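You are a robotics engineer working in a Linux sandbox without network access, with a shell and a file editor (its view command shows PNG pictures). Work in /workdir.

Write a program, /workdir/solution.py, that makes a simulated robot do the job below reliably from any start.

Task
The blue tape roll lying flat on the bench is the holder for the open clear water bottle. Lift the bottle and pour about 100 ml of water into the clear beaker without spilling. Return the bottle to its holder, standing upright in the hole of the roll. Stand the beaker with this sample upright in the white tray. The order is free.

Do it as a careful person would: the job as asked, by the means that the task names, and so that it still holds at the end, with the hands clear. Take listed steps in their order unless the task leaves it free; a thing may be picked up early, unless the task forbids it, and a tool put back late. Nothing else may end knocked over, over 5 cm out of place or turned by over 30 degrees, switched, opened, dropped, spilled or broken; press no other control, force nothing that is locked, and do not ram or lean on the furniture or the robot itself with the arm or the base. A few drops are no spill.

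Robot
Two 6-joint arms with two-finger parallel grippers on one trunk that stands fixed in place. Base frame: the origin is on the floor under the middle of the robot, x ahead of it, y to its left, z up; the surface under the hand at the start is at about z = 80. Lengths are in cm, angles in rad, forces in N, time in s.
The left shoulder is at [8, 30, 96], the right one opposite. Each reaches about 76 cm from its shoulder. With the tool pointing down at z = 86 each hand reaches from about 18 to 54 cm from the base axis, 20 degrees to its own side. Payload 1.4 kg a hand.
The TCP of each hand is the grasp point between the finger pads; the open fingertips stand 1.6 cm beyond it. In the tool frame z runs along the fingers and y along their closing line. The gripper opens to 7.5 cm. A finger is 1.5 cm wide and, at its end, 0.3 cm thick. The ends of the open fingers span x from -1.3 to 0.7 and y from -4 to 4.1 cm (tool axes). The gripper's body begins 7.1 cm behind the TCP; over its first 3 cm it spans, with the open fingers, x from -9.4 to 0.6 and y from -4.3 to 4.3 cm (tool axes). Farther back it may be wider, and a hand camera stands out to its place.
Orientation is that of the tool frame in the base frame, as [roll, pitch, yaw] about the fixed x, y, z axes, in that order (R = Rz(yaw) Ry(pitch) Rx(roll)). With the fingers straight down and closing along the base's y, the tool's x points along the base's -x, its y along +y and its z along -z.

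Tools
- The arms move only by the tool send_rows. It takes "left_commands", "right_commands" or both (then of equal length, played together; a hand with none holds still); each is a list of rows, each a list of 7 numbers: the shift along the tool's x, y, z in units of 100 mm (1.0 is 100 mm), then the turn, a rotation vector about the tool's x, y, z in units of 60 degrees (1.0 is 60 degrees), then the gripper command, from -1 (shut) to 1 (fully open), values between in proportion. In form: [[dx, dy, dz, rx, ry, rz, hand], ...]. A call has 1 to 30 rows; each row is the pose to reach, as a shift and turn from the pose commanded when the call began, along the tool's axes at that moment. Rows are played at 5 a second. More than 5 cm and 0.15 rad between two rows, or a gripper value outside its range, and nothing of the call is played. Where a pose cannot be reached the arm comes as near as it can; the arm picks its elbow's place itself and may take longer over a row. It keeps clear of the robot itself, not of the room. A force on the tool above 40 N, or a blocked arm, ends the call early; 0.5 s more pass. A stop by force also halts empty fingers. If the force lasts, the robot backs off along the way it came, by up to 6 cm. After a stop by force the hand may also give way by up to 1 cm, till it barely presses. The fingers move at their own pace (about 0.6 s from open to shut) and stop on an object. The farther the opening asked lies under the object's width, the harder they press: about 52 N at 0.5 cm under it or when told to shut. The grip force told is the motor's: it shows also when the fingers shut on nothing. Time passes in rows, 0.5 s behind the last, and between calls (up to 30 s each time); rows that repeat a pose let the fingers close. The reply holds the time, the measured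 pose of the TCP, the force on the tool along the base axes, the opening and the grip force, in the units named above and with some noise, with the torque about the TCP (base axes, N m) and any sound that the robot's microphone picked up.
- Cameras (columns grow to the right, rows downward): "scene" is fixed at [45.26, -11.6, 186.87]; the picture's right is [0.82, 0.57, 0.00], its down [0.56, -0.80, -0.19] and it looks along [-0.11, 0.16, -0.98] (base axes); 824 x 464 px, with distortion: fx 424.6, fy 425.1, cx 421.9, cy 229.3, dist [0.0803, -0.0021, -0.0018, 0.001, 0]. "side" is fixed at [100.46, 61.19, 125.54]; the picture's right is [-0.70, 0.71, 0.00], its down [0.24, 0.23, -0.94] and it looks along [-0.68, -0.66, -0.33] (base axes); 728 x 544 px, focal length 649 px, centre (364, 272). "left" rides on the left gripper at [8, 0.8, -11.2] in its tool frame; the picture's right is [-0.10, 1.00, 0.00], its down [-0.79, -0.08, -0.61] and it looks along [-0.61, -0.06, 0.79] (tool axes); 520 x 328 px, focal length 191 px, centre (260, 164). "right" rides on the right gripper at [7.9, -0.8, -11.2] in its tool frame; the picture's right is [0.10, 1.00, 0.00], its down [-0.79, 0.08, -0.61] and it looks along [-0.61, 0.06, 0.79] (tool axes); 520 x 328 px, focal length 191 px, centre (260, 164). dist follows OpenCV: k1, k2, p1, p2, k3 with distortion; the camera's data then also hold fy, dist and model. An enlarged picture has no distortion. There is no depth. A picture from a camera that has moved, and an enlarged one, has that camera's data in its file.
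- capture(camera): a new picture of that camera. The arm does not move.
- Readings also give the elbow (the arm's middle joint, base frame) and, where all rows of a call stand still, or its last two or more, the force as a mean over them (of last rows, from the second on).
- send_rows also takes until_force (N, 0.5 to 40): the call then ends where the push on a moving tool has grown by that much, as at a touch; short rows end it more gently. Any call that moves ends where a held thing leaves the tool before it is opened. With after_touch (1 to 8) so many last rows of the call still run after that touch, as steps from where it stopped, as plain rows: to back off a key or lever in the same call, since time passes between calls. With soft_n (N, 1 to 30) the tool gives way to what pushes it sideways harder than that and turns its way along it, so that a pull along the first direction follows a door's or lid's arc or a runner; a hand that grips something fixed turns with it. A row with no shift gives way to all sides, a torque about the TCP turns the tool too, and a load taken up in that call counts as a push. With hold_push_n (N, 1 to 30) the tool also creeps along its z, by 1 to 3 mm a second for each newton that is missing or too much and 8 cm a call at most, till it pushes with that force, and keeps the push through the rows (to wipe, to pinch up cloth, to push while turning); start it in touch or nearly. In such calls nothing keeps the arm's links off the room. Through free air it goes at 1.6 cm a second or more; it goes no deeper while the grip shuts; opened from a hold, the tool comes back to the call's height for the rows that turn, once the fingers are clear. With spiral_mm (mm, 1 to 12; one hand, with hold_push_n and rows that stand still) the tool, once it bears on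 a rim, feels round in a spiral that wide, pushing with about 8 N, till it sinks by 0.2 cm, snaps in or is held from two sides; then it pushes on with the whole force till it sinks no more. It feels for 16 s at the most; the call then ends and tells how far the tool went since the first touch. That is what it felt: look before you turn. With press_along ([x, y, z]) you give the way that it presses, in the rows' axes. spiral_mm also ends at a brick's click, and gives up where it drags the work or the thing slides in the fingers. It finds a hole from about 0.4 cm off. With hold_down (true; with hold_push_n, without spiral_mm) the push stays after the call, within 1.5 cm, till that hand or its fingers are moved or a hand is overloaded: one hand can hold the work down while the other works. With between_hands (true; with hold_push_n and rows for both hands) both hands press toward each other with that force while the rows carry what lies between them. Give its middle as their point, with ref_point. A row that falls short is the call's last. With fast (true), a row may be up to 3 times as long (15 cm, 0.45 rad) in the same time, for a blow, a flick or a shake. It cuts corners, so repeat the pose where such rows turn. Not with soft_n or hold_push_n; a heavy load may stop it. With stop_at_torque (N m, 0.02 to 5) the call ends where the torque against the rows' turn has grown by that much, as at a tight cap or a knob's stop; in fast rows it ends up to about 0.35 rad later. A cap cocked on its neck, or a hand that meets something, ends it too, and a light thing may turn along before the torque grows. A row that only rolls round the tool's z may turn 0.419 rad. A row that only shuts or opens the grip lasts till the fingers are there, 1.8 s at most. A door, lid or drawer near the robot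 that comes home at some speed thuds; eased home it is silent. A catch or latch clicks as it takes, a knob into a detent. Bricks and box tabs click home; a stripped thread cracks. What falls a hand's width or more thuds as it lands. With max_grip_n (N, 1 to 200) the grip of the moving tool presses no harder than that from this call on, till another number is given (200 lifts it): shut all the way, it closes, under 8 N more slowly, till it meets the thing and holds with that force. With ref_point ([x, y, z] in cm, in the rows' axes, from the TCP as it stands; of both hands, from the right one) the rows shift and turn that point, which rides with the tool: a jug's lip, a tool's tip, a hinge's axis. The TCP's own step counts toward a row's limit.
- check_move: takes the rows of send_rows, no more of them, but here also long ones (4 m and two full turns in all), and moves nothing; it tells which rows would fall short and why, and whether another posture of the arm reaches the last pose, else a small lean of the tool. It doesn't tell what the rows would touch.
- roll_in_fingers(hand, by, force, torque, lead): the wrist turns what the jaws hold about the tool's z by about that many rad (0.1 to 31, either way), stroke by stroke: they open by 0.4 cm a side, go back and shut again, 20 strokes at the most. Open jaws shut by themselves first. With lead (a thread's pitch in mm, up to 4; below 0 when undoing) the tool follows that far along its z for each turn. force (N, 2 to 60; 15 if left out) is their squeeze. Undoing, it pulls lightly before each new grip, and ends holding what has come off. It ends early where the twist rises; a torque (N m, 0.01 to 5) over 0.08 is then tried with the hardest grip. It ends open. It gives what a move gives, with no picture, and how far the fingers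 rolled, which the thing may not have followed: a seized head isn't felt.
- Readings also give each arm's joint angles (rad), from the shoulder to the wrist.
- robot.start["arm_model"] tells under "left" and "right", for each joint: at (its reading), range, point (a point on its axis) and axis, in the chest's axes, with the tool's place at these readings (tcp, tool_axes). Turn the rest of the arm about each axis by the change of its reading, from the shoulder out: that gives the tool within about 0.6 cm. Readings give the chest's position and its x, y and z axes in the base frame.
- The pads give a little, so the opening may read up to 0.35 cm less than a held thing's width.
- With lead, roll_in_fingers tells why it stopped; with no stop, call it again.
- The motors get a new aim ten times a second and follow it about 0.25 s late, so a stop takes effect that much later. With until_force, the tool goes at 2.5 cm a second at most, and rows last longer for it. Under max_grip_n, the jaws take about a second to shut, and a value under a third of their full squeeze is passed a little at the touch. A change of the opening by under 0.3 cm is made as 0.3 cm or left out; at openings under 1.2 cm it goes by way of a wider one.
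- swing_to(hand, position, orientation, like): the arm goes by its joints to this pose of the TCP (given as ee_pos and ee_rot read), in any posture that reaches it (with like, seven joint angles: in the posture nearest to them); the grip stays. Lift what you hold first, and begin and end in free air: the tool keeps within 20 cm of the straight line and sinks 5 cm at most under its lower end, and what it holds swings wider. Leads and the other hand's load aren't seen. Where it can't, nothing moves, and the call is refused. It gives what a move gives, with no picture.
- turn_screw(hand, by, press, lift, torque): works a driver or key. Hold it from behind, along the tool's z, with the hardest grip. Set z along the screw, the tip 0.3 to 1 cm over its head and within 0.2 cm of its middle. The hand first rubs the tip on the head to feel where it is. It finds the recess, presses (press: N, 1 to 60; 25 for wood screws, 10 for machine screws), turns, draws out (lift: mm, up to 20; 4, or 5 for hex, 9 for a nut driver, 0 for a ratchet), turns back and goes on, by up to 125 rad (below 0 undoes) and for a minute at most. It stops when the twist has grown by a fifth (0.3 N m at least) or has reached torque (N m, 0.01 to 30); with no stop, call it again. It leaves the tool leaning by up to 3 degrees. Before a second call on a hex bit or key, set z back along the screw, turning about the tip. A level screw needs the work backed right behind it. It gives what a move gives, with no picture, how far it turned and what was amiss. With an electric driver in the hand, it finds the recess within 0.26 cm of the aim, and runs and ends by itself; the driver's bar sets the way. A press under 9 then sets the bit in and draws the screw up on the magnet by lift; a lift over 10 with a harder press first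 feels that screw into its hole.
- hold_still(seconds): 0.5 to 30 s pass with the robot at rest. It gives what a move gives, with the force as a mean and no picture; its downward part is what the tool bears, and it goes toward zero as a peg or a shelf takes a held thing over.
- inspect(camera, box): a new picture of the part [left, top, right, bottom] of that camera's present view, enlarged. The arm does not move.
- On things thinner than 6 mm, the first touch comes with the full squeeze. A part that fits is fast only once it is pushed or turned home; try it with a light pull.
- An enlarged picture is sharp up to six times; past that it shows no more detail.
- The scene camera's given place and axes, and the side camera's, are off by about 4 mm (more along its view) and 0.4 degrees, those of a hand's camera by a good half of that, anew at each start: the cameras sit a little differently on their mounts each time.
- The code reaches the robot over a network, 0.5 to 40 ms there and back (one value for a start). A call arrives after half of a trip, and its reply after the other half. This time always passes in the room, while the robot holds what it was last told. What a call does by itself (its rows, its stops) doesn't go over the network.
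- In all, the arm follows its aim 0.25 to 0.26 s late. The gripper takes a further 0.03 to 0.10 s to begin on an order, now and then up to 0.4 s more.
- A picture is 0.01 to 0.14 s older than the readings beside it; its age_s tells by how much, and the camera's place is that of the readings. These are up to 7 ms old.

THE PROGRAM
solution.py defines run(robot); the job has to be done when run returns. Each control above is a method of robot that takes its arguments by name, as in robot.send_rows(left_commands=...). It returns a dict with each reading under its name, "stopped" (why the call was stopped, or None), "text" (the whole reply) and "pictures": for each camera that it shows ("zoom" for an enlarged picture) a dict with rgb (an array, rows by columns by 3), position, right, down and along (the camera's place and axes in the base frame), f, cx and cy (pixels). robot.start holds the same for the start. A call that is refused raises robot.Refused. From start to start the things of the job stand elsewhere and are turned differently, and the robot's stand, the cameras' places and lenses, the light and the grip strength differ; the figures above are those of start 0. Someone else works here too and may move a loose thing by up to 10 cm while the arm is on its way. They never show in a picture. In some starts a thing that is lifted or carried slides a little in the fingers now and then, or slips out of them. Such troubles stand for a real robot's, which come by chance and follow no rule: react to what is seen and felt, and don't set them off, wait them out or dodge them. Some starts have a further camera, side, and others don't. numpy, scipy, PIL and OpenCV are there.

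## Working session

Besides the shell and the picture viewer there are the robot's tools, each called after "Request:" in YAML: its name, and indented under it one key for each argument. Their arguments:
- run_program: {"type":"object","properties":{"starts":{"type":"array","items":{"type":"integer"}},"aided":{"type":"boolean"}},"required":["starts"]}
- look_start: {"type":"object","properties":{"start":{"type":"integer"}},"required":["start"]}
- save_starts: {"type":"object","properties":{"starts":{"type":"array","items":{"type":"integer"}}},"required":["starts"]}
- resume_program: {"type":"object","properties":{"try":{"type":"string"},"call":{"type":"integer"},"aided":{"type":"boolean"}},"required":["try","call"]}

Start 0 reads:
time: 0.0
left_ee_pos: [39.78, 29.95, 88.59]
left_ee_rot: [3.133, 0.003, 3.133]
left_contact_force: [0.2, -0.9, 0.0]
left_ft_torque: [0.0, 0.0, 0.03]
left_opening: 7.51
left_finger_force: 0.1
left_joint angles: [0.005, 0.464, 0.0, 1.625, 1.047, 1.58, -0.003]
left_elbow: [19.78, 29.9, 119.58]
right_ee_pos: [39.8, -29.84, 88.47]
right_ee_rot: [3.135, 0.004, -3.135]
right_contact_force: [-0.6, -0.1, 0.5]
right_ft_torque: [-0.01, -0.01, -0.01]
right_opening: 7.51
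right_finger_force: 0.1
right_joint angles: [0.002, 0.466, 0.0, 1.627, 1.044, 1.564, -0.005]
right_elbow: [19.9, -30.01, 119.6]
chest position: [0.0, -0.0, 95.98]
chest axes: [[1.0, 0.0, 0.0], [0.0, 1.0, 0.0], [0.0, 0.0, 1.0]]
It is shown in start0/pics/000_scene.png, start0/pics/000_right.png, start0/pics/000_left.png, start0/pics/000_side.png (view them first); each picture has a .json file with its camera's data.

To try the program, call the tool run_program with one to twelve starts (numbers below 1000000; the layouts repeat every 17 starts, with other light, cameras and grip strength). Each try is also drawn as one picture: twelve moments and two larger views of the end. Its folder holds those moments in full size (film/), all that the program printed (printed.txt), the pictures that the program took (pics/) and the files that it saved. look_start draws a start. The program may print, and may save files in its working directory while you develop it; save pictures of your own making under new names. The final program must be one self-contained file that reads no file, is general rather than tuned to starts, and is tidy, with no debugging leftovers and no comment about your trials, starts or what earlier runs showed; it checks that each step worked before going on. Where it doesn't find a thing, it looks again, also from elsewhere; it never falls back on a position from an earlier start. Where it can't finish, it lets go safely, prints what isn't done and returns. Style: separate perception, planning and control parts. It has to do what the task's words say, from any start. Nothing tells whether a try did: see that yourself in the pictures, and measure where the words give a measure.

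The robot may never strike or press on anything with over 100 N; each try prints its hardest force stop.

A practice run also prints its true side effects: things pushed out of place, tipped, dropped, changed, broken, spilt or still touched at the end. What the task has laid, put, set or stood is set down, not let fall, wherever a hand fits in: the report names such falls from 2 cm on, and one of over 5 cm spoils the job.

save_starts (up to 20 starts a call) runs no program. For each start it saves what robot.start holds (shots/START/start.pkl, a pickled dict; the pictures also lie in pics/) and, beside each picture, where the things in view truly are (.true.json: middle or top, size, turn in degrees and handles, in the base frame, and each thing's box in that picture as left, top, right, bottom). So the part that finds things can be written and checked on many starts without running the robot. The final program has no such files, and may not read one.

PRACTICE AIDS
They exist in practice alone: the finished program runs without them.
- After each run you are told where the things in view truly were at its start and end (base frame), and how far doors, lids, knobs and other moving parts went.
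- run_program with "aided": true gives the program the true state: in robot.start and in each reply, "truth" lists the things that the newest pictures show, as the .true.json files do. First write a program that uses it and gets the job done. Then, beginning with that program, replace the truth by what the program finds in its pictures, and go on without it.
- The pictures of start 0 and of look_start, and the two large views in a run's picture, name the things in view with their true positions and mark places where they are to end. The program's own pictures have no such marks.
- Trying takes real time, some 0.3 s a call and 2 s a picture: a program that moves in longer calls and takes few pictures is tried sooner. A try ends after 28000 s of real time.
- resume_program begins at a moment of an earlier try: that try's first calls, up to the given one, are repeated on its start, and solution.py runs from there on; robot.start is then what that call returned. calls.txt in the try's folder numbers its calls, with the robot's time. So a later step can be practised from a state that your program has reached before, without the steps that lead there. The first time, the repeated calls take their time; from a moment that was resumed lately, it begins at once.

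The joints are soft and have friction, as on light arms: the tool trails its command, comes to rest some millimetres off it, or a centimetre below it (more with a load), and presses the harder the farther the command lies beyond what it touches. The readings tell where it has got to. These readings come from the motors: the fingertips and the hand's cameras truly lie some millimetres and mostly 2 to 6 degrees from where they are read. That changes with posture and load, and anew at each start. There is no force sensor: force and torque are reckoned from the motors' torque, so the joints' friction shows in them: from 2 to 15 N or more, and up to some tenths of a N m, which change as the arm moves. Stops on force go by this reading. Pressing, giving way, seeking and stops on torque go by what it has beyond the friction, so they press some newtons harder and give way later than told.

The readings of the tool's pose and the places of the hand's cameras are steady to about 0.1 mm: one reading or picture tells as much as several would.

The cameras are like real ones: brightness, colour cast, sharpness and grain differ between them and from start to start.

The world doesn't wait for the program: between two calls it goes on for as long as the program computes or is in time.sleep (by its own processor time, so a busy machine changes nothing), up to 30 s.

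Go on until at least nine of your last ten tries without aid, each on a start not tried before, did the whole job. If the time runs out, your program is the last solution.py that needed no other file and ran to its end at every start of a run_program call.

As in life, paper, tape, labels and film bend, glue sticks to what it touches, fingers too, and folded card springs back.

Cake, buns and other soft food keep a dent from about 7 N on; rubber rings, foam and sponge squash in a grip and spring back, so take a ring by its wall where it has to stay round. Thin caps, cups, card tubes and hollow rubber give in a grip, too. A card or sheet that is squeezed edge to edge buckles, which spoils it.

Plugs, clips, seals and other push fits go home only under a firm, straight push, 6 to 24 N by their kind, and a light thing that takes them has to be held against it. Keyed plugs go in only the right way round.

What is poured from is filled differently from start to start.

```bash
cd /workdir; ls -laR . | head -50; for f in start0/pics/*.json; do echo $f; cat $f; echo; done; nproc; free -g; python3 -V; pip list 2>/dev/null
```

```text
.:
total 16
drwxr-xr-x  4 agent agent 4096 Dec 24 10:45 .
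drwxr-xr-x 22 root  root  4096 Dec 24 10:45 ..
drwxr-xr-x  2 agent agent 4096 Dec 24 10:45 pics
drwxr-xr-x  3 agent agent 4096 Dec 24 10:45 start0

./pics:
total 8
drwxr-xr-x 2 agent agent 4096 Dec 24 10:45 .
drwxr-xr-x 4 agent agent 4096 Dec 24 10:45 ..

./start0:
total 12
drwxr-xr-x 3 agent agent 4096 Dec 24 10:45 .
drwxr-xr-x 4 agent agent 4096 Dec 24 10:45 ..
drwxr-xr-x 2 agent agent 4096 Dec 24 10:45 pics

./start0/pics:
total 1700
drwxr-xr-x 2 agent agent   4096 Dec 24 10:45 .
drwxr-xr-x 3 agent agent   4096 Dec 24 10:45 ..
-rw-r--r-- 1 agent agent    195 Jan  1  1970 000_left.json
-rw-r--r-- 1 agent agent 255771 Jan  1  1970 000_left.png
-rw-r--r-- 1 agent agent    196 Jan  1  1970 000_right.json
-rw-r--r-- 1 agent agent 256061 Jan  1  1970 000_right.png
-rw-r--r-- 1 agent agent    273 Jan  1  1970 000_scene.json
-rw-r--r-- 1 agent agent 627590 Jan  1  1970 000_scene.png
-rw-r--r-- 1 agent agent    196 Jan  1  1970 000_side.json
-rw-r--r-- 1 agent agent 568249 Jan  1  1970 000_side.png
start0/pics/000_left.json
{"position": [31.8, 30.86, 99.89], "right": [0.1067, 0.9942, 0.0064], "down": [0.7849, -0.0882, 0.6134], "along": [0.6104, -0.0604, -0.7898], "f": 190.7, "cx": 260.0, "cy": 164.0, "age_s": 0.033}
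start0/pics/000_right.json
{"position": [31.84, -30.85, 99.51], "right": [-0.1053, 0.9945, 0.0048], "down": [0.7847, 0.0802, 0.6147], "along": [0.6109, 0.0686, -0.7888], "f": 190.7, "cx": 260.0, "cy": 164.0, "age_s": 0.044}
start0/pics/000_scene.json
{"position": [45.26, -11.6, 186.87], "right": [0.8195, 0.5731, 0.0], "down": [0.5625, -0.8043, -0.1918], "along": [-0.1099, 0.1572, -0.9814], "f": 424.6, "cx": 421.9, "cy": 229.3, "fy": 425.1, "dist": [0.0803, -0.0021, -0.0018, 0.001, 0], "model": "radial", "age_s": 0.017}
start0/pics/000_side.json
{"position": [100.46, 61.19, 125.54], "right": [-0.6994, 0.7147, 0.0], "down": [0.2351, 0.2301, -0.9444], "along": [-0.675, -0.6605, -0.3289], "f": 649.2, "cx": 364.0, "cy": 272.0, "age_s": 0.017}
2
               total        used        free      shared  buff/cache   available
Mem:               3           0           3           0           0           3
Swap:              0           0           0
Python 3.13.15
```

View /workdir/start0/pics/000_scene.png

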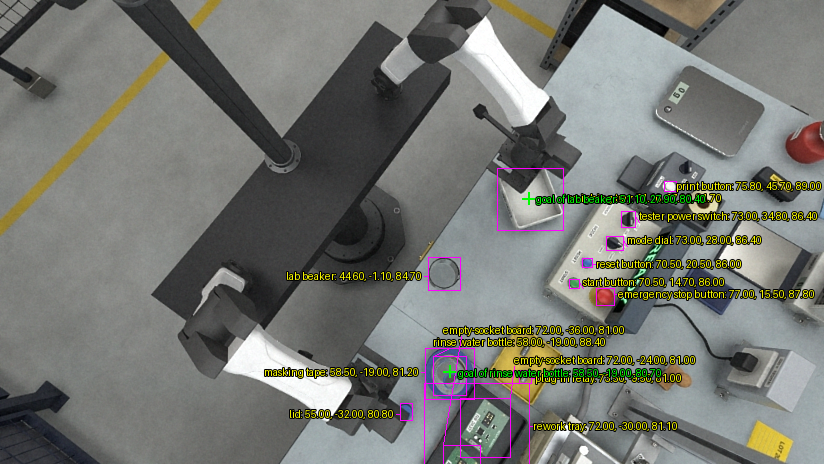

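View /workdir/start0/pics/000_right.png

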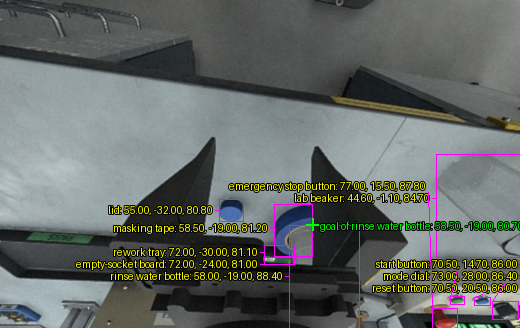

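View /workdir/start0/pics/000_left.png

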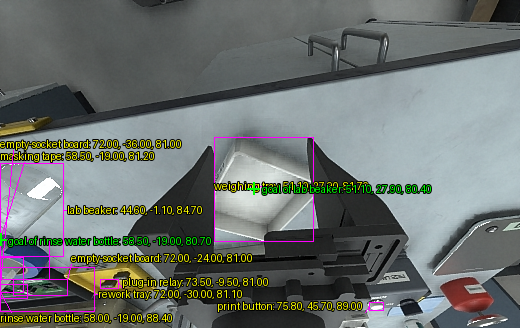

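View /workdir/start0/pics/000_side.png

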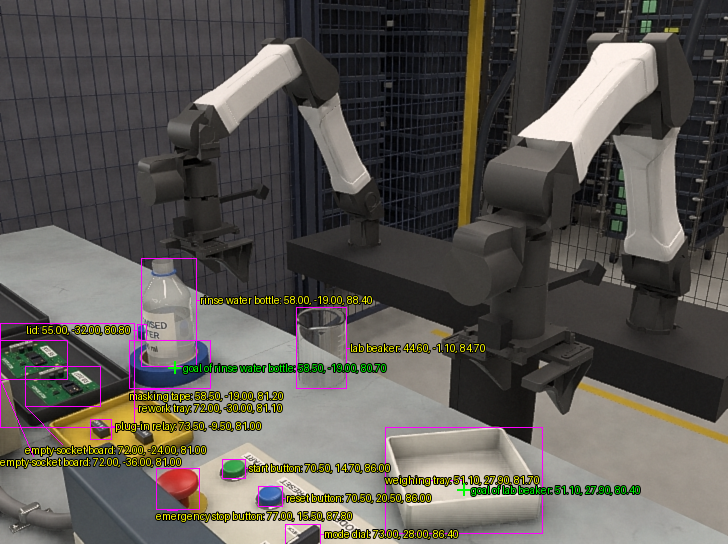

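Request:
save_starts:
  starts: [0,1,2,3,4,5,6,7,8,9,10,11,12,13,14,15,16,17,18,19]

```text
shots/0: start.pkl, pics/000_scene.true.json, pics/000_right.true.json, pics/000_left.true.json, pics/000_side.true.json
shots/1: start.pkl, pics/000_scene.true.json, pics/000_right.true.json, pics/000_left.true.json, pics/000_side.true.json
shots/2: start.pkl, pics/000_scene.true.json, pics/000_right.true.json, pics/000_left.true.json, pics/000_side.true.json
shots/3: start.pkl, pics/000_scene.true.json, pics/000_right.true.json, pics/000_left.true.json, pics/000_side.true.json
shots/4: start.pkl, pics/000_scene.true.json, pics/000_right.true.json, pics/000_left.true.json, pics/000_side.true.json
shots/5: start.pkl, pics/000_scene.true.json, pics/000_right.true.json, pics/000_left.true.json, pics/000_side.true.json
shots/6: start.pkl, pics/000_scene.true.json, pics/000_right.true.json, pics/000_left.true.json, pics/000_side.true.json
shots/7: start.pkl, pics/000_scene.true.json, pics/000_right.true.json, pics/000_left.true.json, pics/000_side.true.json
shots/8: start.pkl, pics/000_scene.true.json, pics/000_right.true.json, pics/000_left.true.json, pics/000_side.true.json
shots/9: start.pkl, pics/000_scene.true.json, pics/000_right.true.json, pics/000_left.true.json, pics/000_side.true.json
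shots/10: start.pkl, pics/000_scene.true.json, pics/000_right.true.json, pics/000_left.true.json, pics/000_side.true.json
shots/11: start.pkl, pics/000_scene.true.json, pics/000_right.true.json, pics/000_left.true.json, pics/000_side.true.json
shots/12: start.pkl, pics/000_scene.true.json, pics/000_right.true.json, pics/000_left.true.json, pics/000_side.true.json
shots/13: start.pkl, pics/000_scene.true.json, pics/000_right.true.json, pics/000_left.true.json, pics/000_side.true.json
shots/14: start.pkl, pics/000_scene.true.json, pics/000_right.true.json, pics/000_left.true.json, pics/000_side.true.json
shots/15: start.pkl, pics/000_scene.true.json, pics/000_right.true.json, pics/000_left.true.json, pics/000_side.true.json
shots/16: start.pkl, pics/000_scene.true.json, pics/000_right.true.json, pics/000_left.true.json, pics/000_side.true.json
shots/17: start.pkl, pics/000_scene.true.json, pics/000_right.true.json, pics/000_left.true.json, pics/000_side.true.json
shots/18: start.pkl, pics/000_scene.true.json, pics/000_right.true.json, pics/000_left.true.json, pics/000_side.true.json
shots/19: start.pkl, pics/000_scene.true.json, pics/000_right.true.json, pics/000_left.true.json, pics/000_side.true.json
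```

```bash
cd /workdir; ls -la shots/1 shots/1/pics; cat shots/0/pics/000_scene.true.json; echo; python3 -c "
import pickle
s=pickle.load(open('shots/0/start.pkl','rb'))
for k,v in s.items():
    if k=='pictures':
        for c,p in v.items(): print(c,{a:(b if a!='rgb' else b.shape) for a,b in p.items()})
    else: print(k,repr(v))
"; python3 -c "import cv2,scipy,numpy;print(cv2.__version__,scipy.__version__,numpy.__version__)"; python3 -c "import matplotlib" ; python3 -c "import sklearn"; python3 -c "import torch"; python3 -c "import mujoco"; which gcc
```

```text
shots/1:
total 3300
drwxr-xr-x  3 agent agent    4096 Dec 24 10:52 .
drwxr-xr-x 22 agent agent    4096 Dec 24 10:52 ..
drwxr-xr-x  2 agent agent    4096 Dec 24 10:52 pics
-rw-r--r--  1 agent agent 3363581 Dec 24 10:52 start.pkl

shots/1/pics:
total 1552
drwxr-xr-x 2 agent agent   4096 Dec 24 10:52 .
drwxr-xr-x 3 agent agent   4096 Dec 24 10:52 ..
-rw-r--r-- 1 agent agent    196 Jan  1  1970 000_left.json
-rw-r--r-- 1 agent agent 218081 Jan  1  1970 000_left.png
-rw-r--r-- 1 agent agent   2679 Jan  1  1970 000_left.true.json
-rw-r--r-- 1 agent agent    196 Jan  1  1970 000_right.json
-rw-r--r-- 1 agent agent 238961 Jan  1  1970 000_right.png
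-rw-r--r-- 1 agent agent   2727 Jan  1  1970 000_right.true.json
-rw-r--r-- 1 agent agent    274 Jan  1  1970 000_scene.json
-rw-r--r-- 1 agent agent 512295 Jan  1  1970 000_scene.png
-rw-r--r-- 1 agent agent   2871 Jan  1  1970 000_scene.true.json
-rw-r--r-- 1 agent agent    196 Jan  1  1970 000_side.json
-rw-r--r-- 1 agent agent 568667 Jan  1  1970 000_side.png
-rw-r--r-- 1 agent agent   2843 Jan  1  1970 000_side.true.json
{"time_s": 0.0, "things": [{"name": "rinse water bottle", "centre": [58.0, -19.0, 88.4], "size": [6.8, 6.8, 16.8], "yaw": 90.0, "tilt": 0, "foot_top_z": [80.0, 96.8], "box": [433, 356, 466, 395]}, {"name": "lab beaker", "centre": [44.6, -1.1, 84.7], "size": [7.5, 7.1, 9.5], "yaw": -160.0, "tilt": 0, "foot_top_z": [80.0, 89.5], "box": [428, 257, 460, 290]}, {"name": "masking tape", "centre": [58.5, -19.0, 81.2], "size": [11.2, 11.2, 2.5], "yaw": 90.0, "tilt": 0, "foot_top_z": [80.0, 82.5], "box": [425, 348, 474, 399]}, {"name": "weighing tray", "top": [51.1, 27.9, 80.4], "size": [12.8, 10.8], "yaw": 143.0}, {"name": "weighing tray", "centre": [51.1, 27.9, 81.7], "size": [14.0, 12.0, 3.5], "yaw": 143.0, "tilt": 0, "foot_top_z": [80.0, 83.5], "box": [497, 168, 563, 230]}, {"name": "lid", "centre": [55.0, -32.0, 80.8], "size": [3.4, 3.4, 1.6], "yaw": 90.0, "tilt": 0, "foot_top_z": [80.0, 81.6], "box": [400, 403, 412, 420]}, {"name": "reset button", "centre": [70.5, 20.5, 86.0], "handles": [[70.5, 20.5, 86.5]], "moves": "slides", "axis": [0.0, 0.0, -1.0], "now": -0.0, "shut_open": [0.0, 0.4], "box": [582, 258, 592, 267]}, {"name": "rework tray", "centre": [72.0, -30.0, 81.1], "size": [26.0, 14.0, 2.2], "yaw": 90.0, "tilt": 0, "foot_top_z": [80.0, 82.2], "box": [424, 383, 529, 466]}, {"name": "mode dial", "centre": [73.0, 28.0, 86.4], "handles": [[73.0, 28.0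, 86.9]], "moves": "turns", "axis": [0.0, 0.0, -1.0], "pivot": [73.0, 28.0, 85.5], "now": 0.0, "shut_open": [0.0, 120.0], "box": [606, 236, 623, 250]}, {"name": "empty-socket board", "centre": [72.0, -24.0, 81.0], "size": [10.0, 7.0, 1.2], "yaw": 90.0, "tilt": 0, "foot_top_z": [80.4, 81.5], "box": [460, 398, 510, 457]}, {"name": "tester power switch", "centre": [73.0, 34.8, 86.4], "handles": [[73.0, 34.8, 86.9]], "moves": "turns", "axis": [0.0, 0.0, -1.0], "pivot": [73.0, 34.8, 85.5], "now": 60.0, "shut_open": [0.0, 60.0], "box": [621, 211, 635, 227]}, {"name": "empty-socket board", "centre": [72.0, -36.0, 81.0], "size": [10.0, 7.0, 1.2], "yaw": 88.0, "tilt": 0, "foot_top_z": [80.4, 81.5], "box": [443, 445, 480, 465]}, {"name": "start button", "centre": [70.5, 14.7, 86.0], "handles": [[70.5, 14.7, 86.5]], "moves": "slides", "axis": [0.0, 0.0, -1.0], "now": -0.0, "shut_open": [0.0, 0.4], "box": [569, 279, 579, 288]}, {"name": "print button", "centre": [75.8, 45.7, 89.0], "handles": [[75.8, 45.7, 89.5]], "moves": "slides", "axis": [0.0, 0.0, -1.0], "now": -0.0, "shut_open": [0.0, 0.4], "box": [664, 181, 676, 191]}, {"name": "emergency stop button", "centre": [77.0, 15.5, 87.8], "handles": [[77.0, 15.5, 88.3]], "moves": "slides", "axis": [0.0, 0.0, -1.0], "now": 0.0, "shut_open": [0.0, 0.8], "box": [596, 288, 614, 305]}, {"name": "plug-in relay", "centre": [73.5, -9.5, 81.0], "size": [2.8, 1.2, 1.2], "yaw": 90.0, "tilt": 0, "foot_top_z": [80.4, 81.6], "box": [519, 370, 531, 383]}]}
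stopped None
text 'time: 0.0\nleft_ee_pos: [39.78, 29.95, 88.59]\nleft_ee_rot: [3.133, 0.003, 3.133]\nleft_contact_force: [0.2, -0.9, 0.0]\nleft_ft_torque: [0.0, 0.0, 0.03]\nleft_opening: 7.51\nleft_finger_force: 0.1\nleft_joint angles: [0.005, 0.464, 0.0, 1.625, 1.047, 1.58, -0.003]\nleft_elbow: [19.78, 29.9, 119.58]\nright_ee_pos: [39.8, -29.84, 88.47]\nright_ee_rot: [3.135, 0.004, -3.135]\nright_contact_force: [-0.6, -0.1, 0.5]\nright_ft_torque: [-0.01, -0.01, -0.01]\nright_opening: 7.51\nright_finger_force: 0.1\nright_joint angles: [0.002, 0.466, 0.0, 1.627, 1.044, 1.564, -0.005]\nright_elbow: [19.9, -30.01, 119.6]\nchest position: [0.0, -0.0, 95.98]\nchest axes: [[1.0, 0.0, 0.0], [0.0, 1.0, 0.0], [0.0, 0.0, 1.0]]'
time 0.0
left_ee_pos [39.78, 29.95, 88.59]
left_ee_rot [3.133, 0.003, 3.133]
left_contact_force [0.2, -0.9, 0.0]
left_ft_torque [0.0, 0.0, 0.03]
left_opening 7.51
left_finger_force 0.1
left_joint angles [0.005, 0.464, 0.0, 1.625, 1.047, 1.58, -0.003]
left_elbow [19.78, 29.9, 119.58]
right_ee_pos [39.8, -29.84, 88.47]
right_ee_rot [3.135, 0.004, -3.135]
right_contact_force [-0.6, -0.1, 0.5]
right_ft_torque [-0.01, -0.01, -0.01]
right_opening 7.51
right_finger_force 0.1
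right_joint angles [0.002, 0.466, 0.0, 1.627, 1.044, 1.564, -0.005]
right_elbow [19.9, -30.01, 119.6]
chest position [0.0, -0.0, 95.98]
chest axes [[1.0, 0.0, 0.0], [0.0, 1.0, 0.0], [0.0, 0.0, 1.0]]
scene {'position': array([ 45.26, -11.6 , 186.87]), 'right': array([0.8195, 0.5731, 0.    ]), 'down': array([ 0.5625, -0.8043, -0.1918]), 'along': array([-0.1099,  0.1572, -0.9814]), 'f': 424.6, 'cx': 421.9, 'cy': 229.3, 'fy': 425.1, 'dist': array([ 0.0803, -0.0021, -0.0018,  0.001 ,  0.    ]), 'model': 'radial', 'age_s': 0.017, 'rgb': (464, 824, 3)}
right {'position': array([ 31.84, -30.85,  99.51]), 'right': array([-0.1053,  0.9945,  0.0048]), 'down': array([0.7847, 0.0802, 0.6147]), 'along': array([ 0.6109,  0.0686, -0.7888]), 'f': 190.7, 'cx': 260.0, 'cy': 164.0, 'age_s': 0.044, 'rgb': (328, 520, 3)}
left {'position': array([31.8 , 30.86, 99.89]), 'right': array([0.1067, 0.9942, 0.0064]), 'down': array([ 0.7849, -0.0882,  0.6134]), 'along': array([ 0.6104, -0.0604, -0.7898]), 'f': 190.7, 'cx': 260.0, 'cy': 164.0, 'age_s': 0.033, 'rgb': (328, 520, 3)}
side {'position': array([100.46,  61.19, 125.54]), 'right': array([-0.6994,  0.7147,  0.    ]), 'down': array([ 0.2351,  0.2301, -0.9444]), 'along': array([-0.675 , -0.6605, -0.3289]), 'f': 649.2, 'cx': 364.0, 'cy': 272.0, 'age_s': 0.017, 'rgb': (544, 728, 3)}
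arm_model {'left': {'at': [0.00559, 0.46496, 0.0, 1.62543, 1.04737, 1.57865, -0.00401], 'range': [[-2.58309, 3.01942], [-1.53589, 2.05949], [0.0, 0.0], [0.03491, 3.05433], [-1.53589, 1.53589], [0.03491, 3.10669], [-2.05949, 2.05949]], 'point': [[6.0, 30.0, -4.09], [8.0, 29.99, 0.0], [8.0, 29.99, 0.0], [19.84, 29.92, 23.6], [44.08, 29.79, 16.64], [48.06, 29.77, 9.25], [44.13, 29.82, 5.71]], 'axis': [[0.0, 0.0, -1.0], [0.0056, 1.0, 0.0], [0.0, 0.0, 0.0], [0.0056, 1.0, 0.0], [0.0056, 1.0, 0.0], [1.0, -0.0056, 0.0038], [-0.0039, -0.0079, 1.0]], 'slides': [False, False, False, False, False, False, False], 'tcp': [39.78, 29.96, -7.41], 'tool_axes': [[-0.9999, 0.0095, -0.0038], [0.0095, 0.9999, 0.0079], [0.0039, 0.0079, -1.0]]}, 'right': {'at': [0.00227, 0.46688, 0.0, 1.62752, 1.04336, 1.56399, -0.00524], 'range': [[-2.58309, 3.01942], [-1.53589, 2.05949], [0.0, 0.0], [0.03491, 3.05433], [-1.53589, 1.53589], [0.03491, 3.10669], [-2.05949, 2.05949]], 'point': [[6.0, -30.0, -4.09], [8.0, -29.99, 0.0], [8.0, -29.99, 0.0], [19.88, -29.97, 23.58], [44.1, -29.91, 16.52], [48.08, -29.91, 9.14], [44.14, -29.89, 5.59]], 'axis': [[0.0, 0.0, 1.0], [-0.0022, 1.0, 0.0], [0.0, 0.0, 0.0], [-0.0022, 1.0, 0.0], [-0.0022, 1.0, 0.0], [-1.0, -0.0022, -0.004], [0.0039, 0.0067, -1.0]], 'slides': [False, False, False, False, False, False, False], 'tcp': [39.79, -29.84, -7.52], 'tool_axes': [[-1.0, -0.0074, -0.004], [-0.0074, 1.0, 0.0067], [0.0039, 0.0067, -1.0]]}}
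4.12.0 1.16.1 2.3.5Traceback (most recent call last):
  File "<string>", line 1, in <module>
    import matplotlib
ModuleNotFoundError: No module named 'matplotlib'
Traceback (most recent call last):
  File "<string>", line 1, in <module>
    import sklearn
ModuleNotFoundError: No module named 'sklearn'
Traceback (most recent call last):
  File "<string>", line 1, in <module>
    import torch
ModuleNotFoundError: No module named 'torch'
which: no gcc in (/usr/local/sbin:/usr/local/bin:/usr/sbin:/usr/bin:/sbin:/bin)
```

```bash
cd /workdir; cat > summ.py <<'E'
import json,pickle,sys,glob,numpy as np
for i in sorted(int(p.split('/')[1]) for p in glob.glob('shots/*')):
    s=pickle.load(open(f'shots/{i}/start.pkl','rb'))
    T={}
    for c in s['pictures']:
        for t in json.load(open(f'shots/{i}/pics/000_{c}.true.json'))['things']:
            if 'centre' in t: T[t['name']]=t
    print(i,list(s['pictures']),s['pictures']['scene']['position'],s['pictures']['scene']['rgb'].shape, s['pictures']['scene']['f'], s['left_ee_pos'],s['chest position'], s['pictures'].get('side',{}).get('position'))
    for n in ['rinse water bottle','lab beaker','masking tape','weighing tray','lid']:
        t=T.get(n)
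        if t: print('    ',n,t['centre'],t['size'],t['yaw'],t['foot_top_z'])
    print('     others',[(n,t['centre'][:2]) for n,t in T.items() if n in('rework tray','start button','plug-in relay')])
E
python3 summ.py
cat > mont.py <<'E'
import cv2,sys,numpy as np
def mont(files,cols,out,w=None):
    ims=[cv2.imread(f) if isinstance(f,str) else f for f in files]
    if w: ims=[cv2.resize(i,(w,int(i.shape[0]*w/i.shape[1])),interpolation=cv2.INTER_AREA if w<i.shape[1] else cv2.INTER_CUBIC) for i in ims]
    H=max(i.shape[0] for i in ims);W=max(i.shape[1] for i in ims)
    rows=(len(ims)+cols-1)//cols
    M=np.zeros((rows*H,cols*W,3),np.uint8)
    for k,i in enumerate(ims):
        M[k//cols*H:k//cols*H+i.shape[0],k%cols*W:k%cols*W+i.shape[1]]=i
    cv2.imwrite(out,M)
if __name__=='__main__':
    mont(sys.argv[4:],int(sys.argv[2]),sys.argv[1],int(sys.argv[3]) or None)
E
mkdir -p v; python3 mont.py v/a.png 2 0 shots/{1,2,3,4,5,6}/pics/000_scene.png;python3 mont.py v/b.png 3 620 shots/{7,8,9,10,11,12,13,14,15,16,17,18}/pics/000_scene.png
```

```text
0 ['scene', 'right', 'left', 'side'] [ 45.26 -11.6  186.87] (464, 824, 3) 424.6 [39.78, 29.95, 88.59] [0.0, -0.0, 95.98] [100.46  61.19 125.54]
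     rinse water bottle [58.0, -19.0, 88.4] [6.8, 6.8, 16.8] 90.0 [80.0, 96.8]
     lab beaker [44.6, -1.1, 84.7] [7.5, 7.1, 9.5] -160.0 [80.0, 89.5]
     masking tape [58.5, -19.0, 81.2] [11.2, 11.2, 2.5] 90.0 [80.0, 82.5]
     weighing tray [51.1, 27.9, 81.7] [14.0, 12.0, 3.5] 143.0 [80.0, 83.5]
     lid [55.0, -32.0, 80.8] [3.4, 3.4, 1.6] 90.0 [80.0, 81.6]
     others [('rework tray', [72.0, -30.0]), ('start button', [70.5, 14.7]), ('plug-in relay', [73.5, -9.5])]
1 ['scene', 'right', 'left', 'side'] [ 46.18 -25.79 219.56] (464, 824, 3) 620.6 [39.83, 30.05, 88.51] [0.0, -0.01, 96.01] [ 86.4  108.07 142.81]
     rinse water bottle [58.0, -19.0, 88.4] [6.8, 6.8, 16.8] 90.0 [80.0, 96.8]
     lab beaker [44.9, 0.1, 84.7] [7.5, 7.1, 9.5] 67.0 [80.0, 89.5]
     masking tape [58.5, -19.0, 81.2] [11.2, 11.2, 2.5] 90.0 [80.0, 82.5]
     weighing tray [52.4, 28.9, 81.7] [14.0, 12.0, 3.5] 69.0 [80.0, 83.5]
     lid [55.0, -32.0, 80.8] [3.4, 3.4, 1.6] 90.0 [80.0, 81.6]
     others [('rework tray', [72.0, -30.0]), ('start button', [70.5, 14.7]), ('plug-in relay', [73.5, -9.5])]
2 ['scene', 'right', 'left', 'side'] [ 44.92 -31.93 181.13] (464, 824, 3) 464.7 [39.57, 30.39, 88.61] [-0.01, 0.0, 95.97] [ 77.55  69.62 134.94]
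     rinse water bottle [48.0, -24.0, 88.4] [6.8, 6.8, 16.8] 90.0 [80.0, 96.8]
     lab beaker [43.6, -2.8, 84.7] [7.5, 7.1, 9.5] 55.0 [80.0, 89.5]
     masking tape [48.5, -24.0, 81.2] [11.2, 11.2, 2.5] 90.0 [80.0, 82.5]
     weighing tray [43.7, 24.7, 81.7] [14.0, 12.0, 3.5] -128.0 [80.0, 83.5]
     lid [45.0, -37.0, 80.8] [3.4, 3.4, 1.6] 90.0 [80.0, 81.6]
     others [('start button', [60.5, 9.7]), ('rework tray', [62.0, -35.0])]
3 ['scene', 'right', 'left', 'side'] [ 52.9  -24.88 181.19] (464, 824, 3) 474.4 [39.45, 29.74, 88.67] [-0.02, 0.0, 96.01] [ 82.6   71.41 127.98]
     rinse water bottle [58.0, -19.0, 88.4] [6.8, 6.8, 16.8] 90.0 [80.0, 96.8]
     lab beaker [50.8, -6.0, 84.7] [7.5, 7.1, 9.5] -173.0 [80.0, 89.5]
     masking tape [58.5, -19.0, 81.2] [11.2, 11.2, 2.5] 90.0 [80.0, 82.5]
     weighing tray [52.6, 25.1, 81.7] [14.0, 12.0, 3.5] -32.0 [80.0, 83.5]
     lid [55.0, -32.0, 80.8] [3.4, 3.4, 1.6] 90.0 [80.0, 81.6]
     others [('rework tray', [72.0, -30.0]), ('start button', [70.5, 14.7]), ('plug-in relay', [73.5, -9.5])]
4 ['scene', 'right', 'left', 'side'] [ 31.85 -12.91 183.59] (464, 824, 3) 592.5 [39.82, 29.95, 88.46] [0.02, 0.0, 96.01] [-17.39 -56.53 132.91]
     rinse water bottle [43.0, -19.0, 88.4] [6.8, 6.8, 16.8] 90.0 [80.0, 96.8]
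     lab beaker [43.1, 2.8, 84.7] [7.5, 7.1, 9.5] 54.0 [80.0, 89.5]
     masking tape [43.5, -19.0, 81.2] [11.2, 11.2, 2.5] 90.0 [80.0, 82.5]
     weighing tray [42.1, 23.1, 81.7] [14.0, 12.0, 3.5] 17.0 [80.0, 83.5]
     lid [40.0, -32.0, 80.8] [3.4, 3.4, 1.6] 90.0 [80.0, 81.6]
     others [('rework tray', [57.0, -30.0]), ('start button', [55.5, 14.7]), ('plug-in relay', [58.5, -9.5])]
5 ['scene', 'right', 'left', 'side'] [ 50.43  -5.93 184.04] (464, 824, 3) 514.7 [39.73, 30.0, 88.46] [0.01, -0.0, 96.02] [101.38  55.92 121.79]
     rinse water bottle [58.0, -19.0, 88.4] [6.8, 6.8, 16.8] 90.0 [80.0, 96.8]
     lab beaker [52.2, -4.9, 84.7] [7.5, 7.1, 9.5] 83.0 [80.0, 89.5]
     masking tape [58.5, -19.0, 81.2] [11.2, 11.2, 2.5] 90.0 [80.0, 82.5]
     weighing tray [50.3, 19.3, 81.7] [14.0, 12.0, 3.5] 45.0 [80.0, 83.5]
     lid [55.0, -32.0, 80.8] [3.4, 3.4, 1.6] 90.0 [80.0, 81.6]
     others [('rework tray', [72.0, -30.0]), ('start button', [70.5, 14.7]), ('plug-in relay', [73.5, -9.5])]
6 ['scene', 'right', 'left', 'side'] [ 35.51 -16.04 221.27] (464, 824, 3) 620.6 [39.78, 29.75, 88.45] [-0.01, -0.0, 96.0] [100.07  52.11 129.74]
     rinse water bottle [48.0, -19.0, 88.4] [6.8, 6.8, 16.8] 90.0 [80.0, 96.8]
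     lab beaker [41.7, 3.0, 84.7] [7.5, 7.1, 9.5] 161.0 [80.0, 89.5]
     masking tape [48.5, -19.0, 81.2] [11.2, 11.2, 2.5] 90.0 [80.0, 82.5]
     weighing tray [43.7, 30.5, 81.7] [14.0, 12.0, 3.5] 97.0 [80.0, 83.5]
     lid [45.0, -32.0, 80.8] [3.4, 3.4, 1.6] 90.0 [80.0, 81.6]
     others [('rework tray', [62.0, -30.0]), ('start button', [60.5, 14.7]), ('plug-in relay', [63.5, -9.5])]
7 ['scene', 'right', 'left', 'side'] [ 55.62 -11.47 220.69] (464, 824, 3) 620.6 [39.71, 30.19, 88.55] [-0.01, -0.01, 96.02] [103.06  57.43 123.79]
     rinse water bottle [58.0, -19.0, 88.4] [6.8, 6.8, 16.8] 90.0 [80.0, 96.8]
     lab beaker [45.8, 3.5, 84.7] [7.5, 7.1, 9.5] 59.0 [80.0, 89.5]
     masking tape [58.5, -19.0, 81.2] [11.2, 11.2, 2.5] 90.0 [80.0, 82.5]
     weighing tray [52.5, 26.7, 81.7] [14.0, 12.0, 3.5] 153.0 [80.0, 83.5]
     lid [55.0, -32.0, 80.8] [3.4, 3.4, 1.6] 90.0 [80.0, 81.6]
     others [('rework tray', [72.0, -30.0]), ('start button', [70.5, 14.7]), ('plug-in relay', [73.5, -9.5])]
8 ['scene', 'right', 'left', 'side'] [ 46.37 -24.92 176.92] (464, 824, 3) 562.4 [39.81, 29.87, 88.5] [0.01, -0.0, 96.02] [136.   -39.17 134.69]
     rinse water bottle [43.0, -14.0, 88.4] [6.8, 6.8, 16.8] 90.0 [80.0, 96.8]
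     lab beaker [41.3, 8.0, 84.7] [7.5, 7.1, 9.5] -144.0 [80.0, 89.5]
     masking tape [43.5, -14.0, 81.2] [11.2, 11.2, 2.5] 90.0 [80.0, 82.5]
     weighing tray [43.9, 21.1, 81.7] [14.0, 12.0, 3.5] 0.0 [80.0, 83.5]
     lid [40.0, -27.0, 80.8] [3.4, 3.4, 1.6] 90.0 [80.0, 81.6]
     others [('start button', [55.5, 19.7]), ('rework tray', [57.0, -25.0])]
9 ['scene', 'right', 'left', 'side'] [ 45.29 -14.15 184.45] (464, 824, 3) 490.5 [39.75, 30.03, 88.67] [0.01, 0.01, 95.99] [102.76  94.95 137.03]
     rinse water bottle [48.0, -19.0, 88.4] [6.8, 6.8, 16.8] 90.0 [80.0, 96.8]
     lab beaker [48.3, 4.1, 84.7] [7.5, 7.1, 9.5] 81.0 [80.0, 89.5]
     masking tape [48.5, -19.0, 81.2] [11.2, 11.2, 2.5] 90.0 [80.0, 82.5]
     weighing tray [42.7, 26.9, 81.7] [14.0, 12.0, 3.5] -116.0 [80.0, 83.5]
     lid [45.0, -32.0, 80.8] [3.4, 3.4, 1.6] 90.0 [80.0, 81.6]
     others [('rework tray', [62.0, -30.0]), ('start button', [60.5, 14.7]), ('plug-in relay', [63.5, -9.5])]
10 ['scene', 'right', 'left', 'side'] [ 56.84 -16.76 181.98] (464, 824, 3) 530.1 [39.75, 30.29, 88.56] [0.01, 0.0, 95.99] [ 75.36  53.26 157.16]
     rinse water bottle [58.0, -19.0, 88.4] [6.8, 6.8, 16.8] 90.0 [80.0, 96.8]
     lab beaker [49.6, 4.6, 84.7] [7.5, 7.1, 9.5] 120.0 [80.0, 89.5]
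     masking tape [58.5, -19.0, 81.2] [11.2, 11.2, 2.5] 90.0 [80.0, 82.5]
     weighing tray [57.0, 20.0, 81.7] [14.0, 12.0, 3.5] -117.0 [80.0, 83.5]
     lid [55.0, -32.0, 80.8] [3.4, 3.4, 1.6] 90.0 [80.0, 81.6]
     others [('rework tray', [72.0, -30.0]), ('start button', [70.5, 14.7]), ('plug-in relay', [73.5, -9.5])]
11 ['scene', 'right', 'left', 'side'] [ 52.75 -20.49 180.76] (464, 824, 3) 506.6 [39.75, 29.97, 88.53] [-0.01, -0.02, 95.98] [ 52.66 -95.18 226.82]
     rinse water bottle [53.0, -14.0, 88.4] [6.8, 6.8, 16.8] 90.0 [80.0, 96.8]
     lab beaker [42.1, 10.1, 84.7] [7.5, 7.1, 9.5] 17.0 [80.0, 89.5]
     masking tape [53.5, -14.0, 81.2] [11.2, 11.2, 2.5] 90.0 [80.0, 82.5]
     weighing tray [42.9, 24.4, 81.7] [14.0, 12.0, 3.5] 179.0 [80.0, 83.5]
     lid [50.0, -27.0, 80.8] [3.4, 3.4, 1.6] 90.0 [80.0, 81.6]
     others [('start button', [65.5, 19.7]), ('rework tray', [67.0, -25.0])]
12 ['scene', 'right', 'left', 'side'] [ 43.65 -23.27 180.84] (464, 824, 3) 537.1 [39.87, 29.88, 88.47] [0.0, 0.01, 95.98] [106.27  28.   130.21]
     rinse water bottle [48.0, -19.0, 88.4] [6.8, 6.8, 16.8] 90.0 [80.0, 96.8]
     lab beaker [52.6, 6.7, 84.7] [7.5, 7.1, 9.5] 20.0 [80.0, 89.5]
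     masking tape [48.5, -19.0, 81.2] [11.2, 11.2, 2.5] 90.0 [80.0, 82.5]
     weighing tray [35.9, 19.8, 81.7] [14.0, 12.0, 3.5] 11.0 [80.0, 83.5]
     lid [45.0, -32.0, 80.8] [3.4, 3.4, 1.6] 90.0 [80.0, 81.6]
     others [('rework tray', [62.0, -30.0]), ('start button', [60.5, 14.7]), ('plug-in relay', [63.5, -9.5])]
13 ['scene', 'right', 'left', 'side'] [ 38.34 -27.36 220.08] (464, 824, 3) 620.6 [39.84, 30.29, 88.57] [0.01, 0.01, 96.0] [101.6   41.4  136.18]
     rinse water bottle [48.0, -24.0, 88.4] [6.8, 6.8, 16.8] 90.0 [80.0, 96.8]
     lab beaker [41.5, -8.2, 84.7] [7.5, 7.1, 9.5] -46.0 [80.0, 89.5]
     masking tape [48.5, -24.0, 81.2] [11.2, 11.2, 2.5] 90.0 [80.0, 82.5]
     weighing tray [39.0, 19.1, 81.7] [14.0, 12.0, 3.5] 73.0 [80.0, 83.5]
     lid [45.0, -37.0, 80.8] [3.4, 3.4, 1.6] 90.0 [80.0, 81.6]
     others [('start button', [60.5, 9.7]), ('rework tray', [62.0, -35.0])]
14 ['scene', 'right', 'left', 'side'] [ 52.16  -7.9  180.79] (464, 824, 3) 534.0 [39.9, 29.94, 88.56] [0.01, 0.02, 96.01] [ 89.26  56.47 120.27]
     rinse water bottle [48.0, -14.0, 88.4] [6.8, 6.8, 16.8] 90.0 [80.0, 96.8]
     lab beaker [46.3, 4.4, 84.7] [7.5, 7.1, 9.5] 138.0 [80.0, 89.5]
     masking tape [48.5, -14.0, 81.2] [11.2, 11.2, 2.5] 90.0 [80.0, 82.5]
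     weighing tray [40.7, 22.3, 81.7] [14.0, 12.0, 3.5] 0.0 [80.0, 83.5]
     lid [45.0, -27.0, 80.8] [3.4, 3.4, 1.6] 90.0 [80.0, 81.6]
     others [('start button', [60.5, 19.7]), ('rework tray', [62.0, -25.0])]
15 ['scene', 'right', 'left', 'side'] [ 52.36  -8.53 184.67] (464, 824, 3) 565.2 [39.37, 29.95, 89.03] [-0.0, 0.01, 96.01] [ 96.79  57.02 128.95]
     rinse water bottle [58.0, -19.0, 88.4] [6.8, 6.8, 16.8] 90.0 [80.0, 96.8]
     lab beaker [45.6, -1.7, 84.7] [7.5, 7.1, 9.5] 138.0 [80.0, 89.5]
     masking tape [58.5, -19.0, 81.2] [11.2, 11.2, 2.5] 90.0 [80.0, 82.5]
     weighing tray [57.1, 15.5, 81.7] [14.0, 12.0, 3.5] 72.0 [80.0, 83.5]
     lid [55.0, -32.0, 80.8] [3.4, 3.4, 1.6] 90.0 [80.0, 81.6]
     others [('rework tray', [72.0, -30.0]), ('start button', [70.5, 14.7]), ('plug-in relay', [73.5, -9.5])]
16 ['scene', 'right', 'left', 'side'] [ 39.98 -22.01 185.35] (464, 824, 3) 471.8 [39.71, 30.01, 88.52] [0.01, 0.01, 95.97] [104.35  44.21 135.33]
     rinse water bottle [48.0, -24.0, 88.4] [6.8, 6.8, 16.8] 90.0 [80.0, 96.8]
     lab beaker [42.5, -2.9, 84.7] [7.5, 7.1, 9.5] -114.0 [80.0, 89.5]
     masking tape [48.5, -24.0, 81.2] [11.2, 11.2, 2.5] 90.0 [80.0, 82.5]
     weighing tray [46.9, 26.1, 81.7] [14.0, 12.0, 3.5] -31.0 [80.0, 83.5]
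     lid [45.0, -37.0, 80.8] [3.4, 3.4, 1.6] 90.0 [80.0, 81.6]
     others [('start button', [60.5, 9.7]), ('rework tray', [62.0, -35.0])]
17 ['scene', 'right', 'left', 'side'] [ 51.84  -7.49 186.79] (464, 824, 3) 480.2 [39.74, 29.8, 88.5] [0.02, 0.0, 96.01] [111.12  42.84 132.53]
     rinse water bottle [58.0, -19.0, 88.4] [6.8, 6.8, 16.8] 90.0 [80.0, 96.8]
     lab beaker [44.6, -1.1, 84.7] [7.5, 7.1, 9.5] -160.0 [80.0, 89.5]
     masking tape [58.5, -19.0, 81.2] [11.2, 11.2, 2.5] 90.0 [80.0, 82.5]
     weighing tray [51.1, 27.9, 81.7] [14.0, 12.0, 3.5] 143.0 [80.0, 83.5]
     lid [55.0, -32.0, 80.8] [3.4, 3.4, 1.6] 90.0 [80.0, 81.6]
     others [('rework tray', [72.0, -30.0]), ('start button', [70.5, 14.7]), ('plug-in relay', [73.5, -9.5])]
18 ['scene', 'right', 'left', 'side'] [ 56.35 -15.67 184.78] (464, 824, 3) 472.6 [39.87, 29.95, 88.56] [0.0, 0.02, 96.0] [112.31  47.08 124.15]
     rinse water bottle [58.0, -19.0, 88.4] [6.8, 6.8, 16.8] 90.0 [80.0, 96.8]
     lab beaker [44.9, 0.1, 84.7] [7.5, 7.1, 9.5] 67.0 [80.0, 89.5]
     masking tape [58.5, -19.0, 81.2] [11.2, 11.2, 2.5] 90.0 [80.0, 82.5]
     weighing tray [52.4, 28.9, 81.7] [14.0, 12.0, 3.5] 69.0 [80.0, 83.5]
     lid [55.0, -32.0, 80.8] [3.4, 3.4, 1.6] 90.0 [80.0, 81.6]
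     others [('rework tray', [72.0, -30.0]), ('start button', [70.5, 14.7]), ('plug-in relay', [73.5, -9.5])]
19 ['scene', 'right', 'left', 'side'] [ 36.28 -38.44 216.56] (464, 824, 3) 620.6 [39.72, 30.03, 88.74] [-0.02, -0.01, 96.01] [ 89.39  62.65 131.49]
     rinse water bottle [48.0, -24.0, 88.4] [6.8, 6.8, 16.8] 90.0 [80.0, 96.8]
     lab beaker [43.6, -2.8, 84.7] [7.5, 7.1, 9.5] 55.0 [80.0, 89.5]
     masking tape [48.5, -24.0, 81.2] [11.2, 11.2, 2.5] 90.0 [80.0, 82.5]
     weighing tray [43.7, 24.7, 81.7] [14.0, 12.0, 3.5] -128.0 [80.0, 83.5]
     lid [45.0, -37.0, 80.8] [3.4, 3.4, 1.6] 90.0 [80.0, 81.6]
     others [('start button', [60.5, 9.7]), ('rework tray', [62.0, -35.0])]
```

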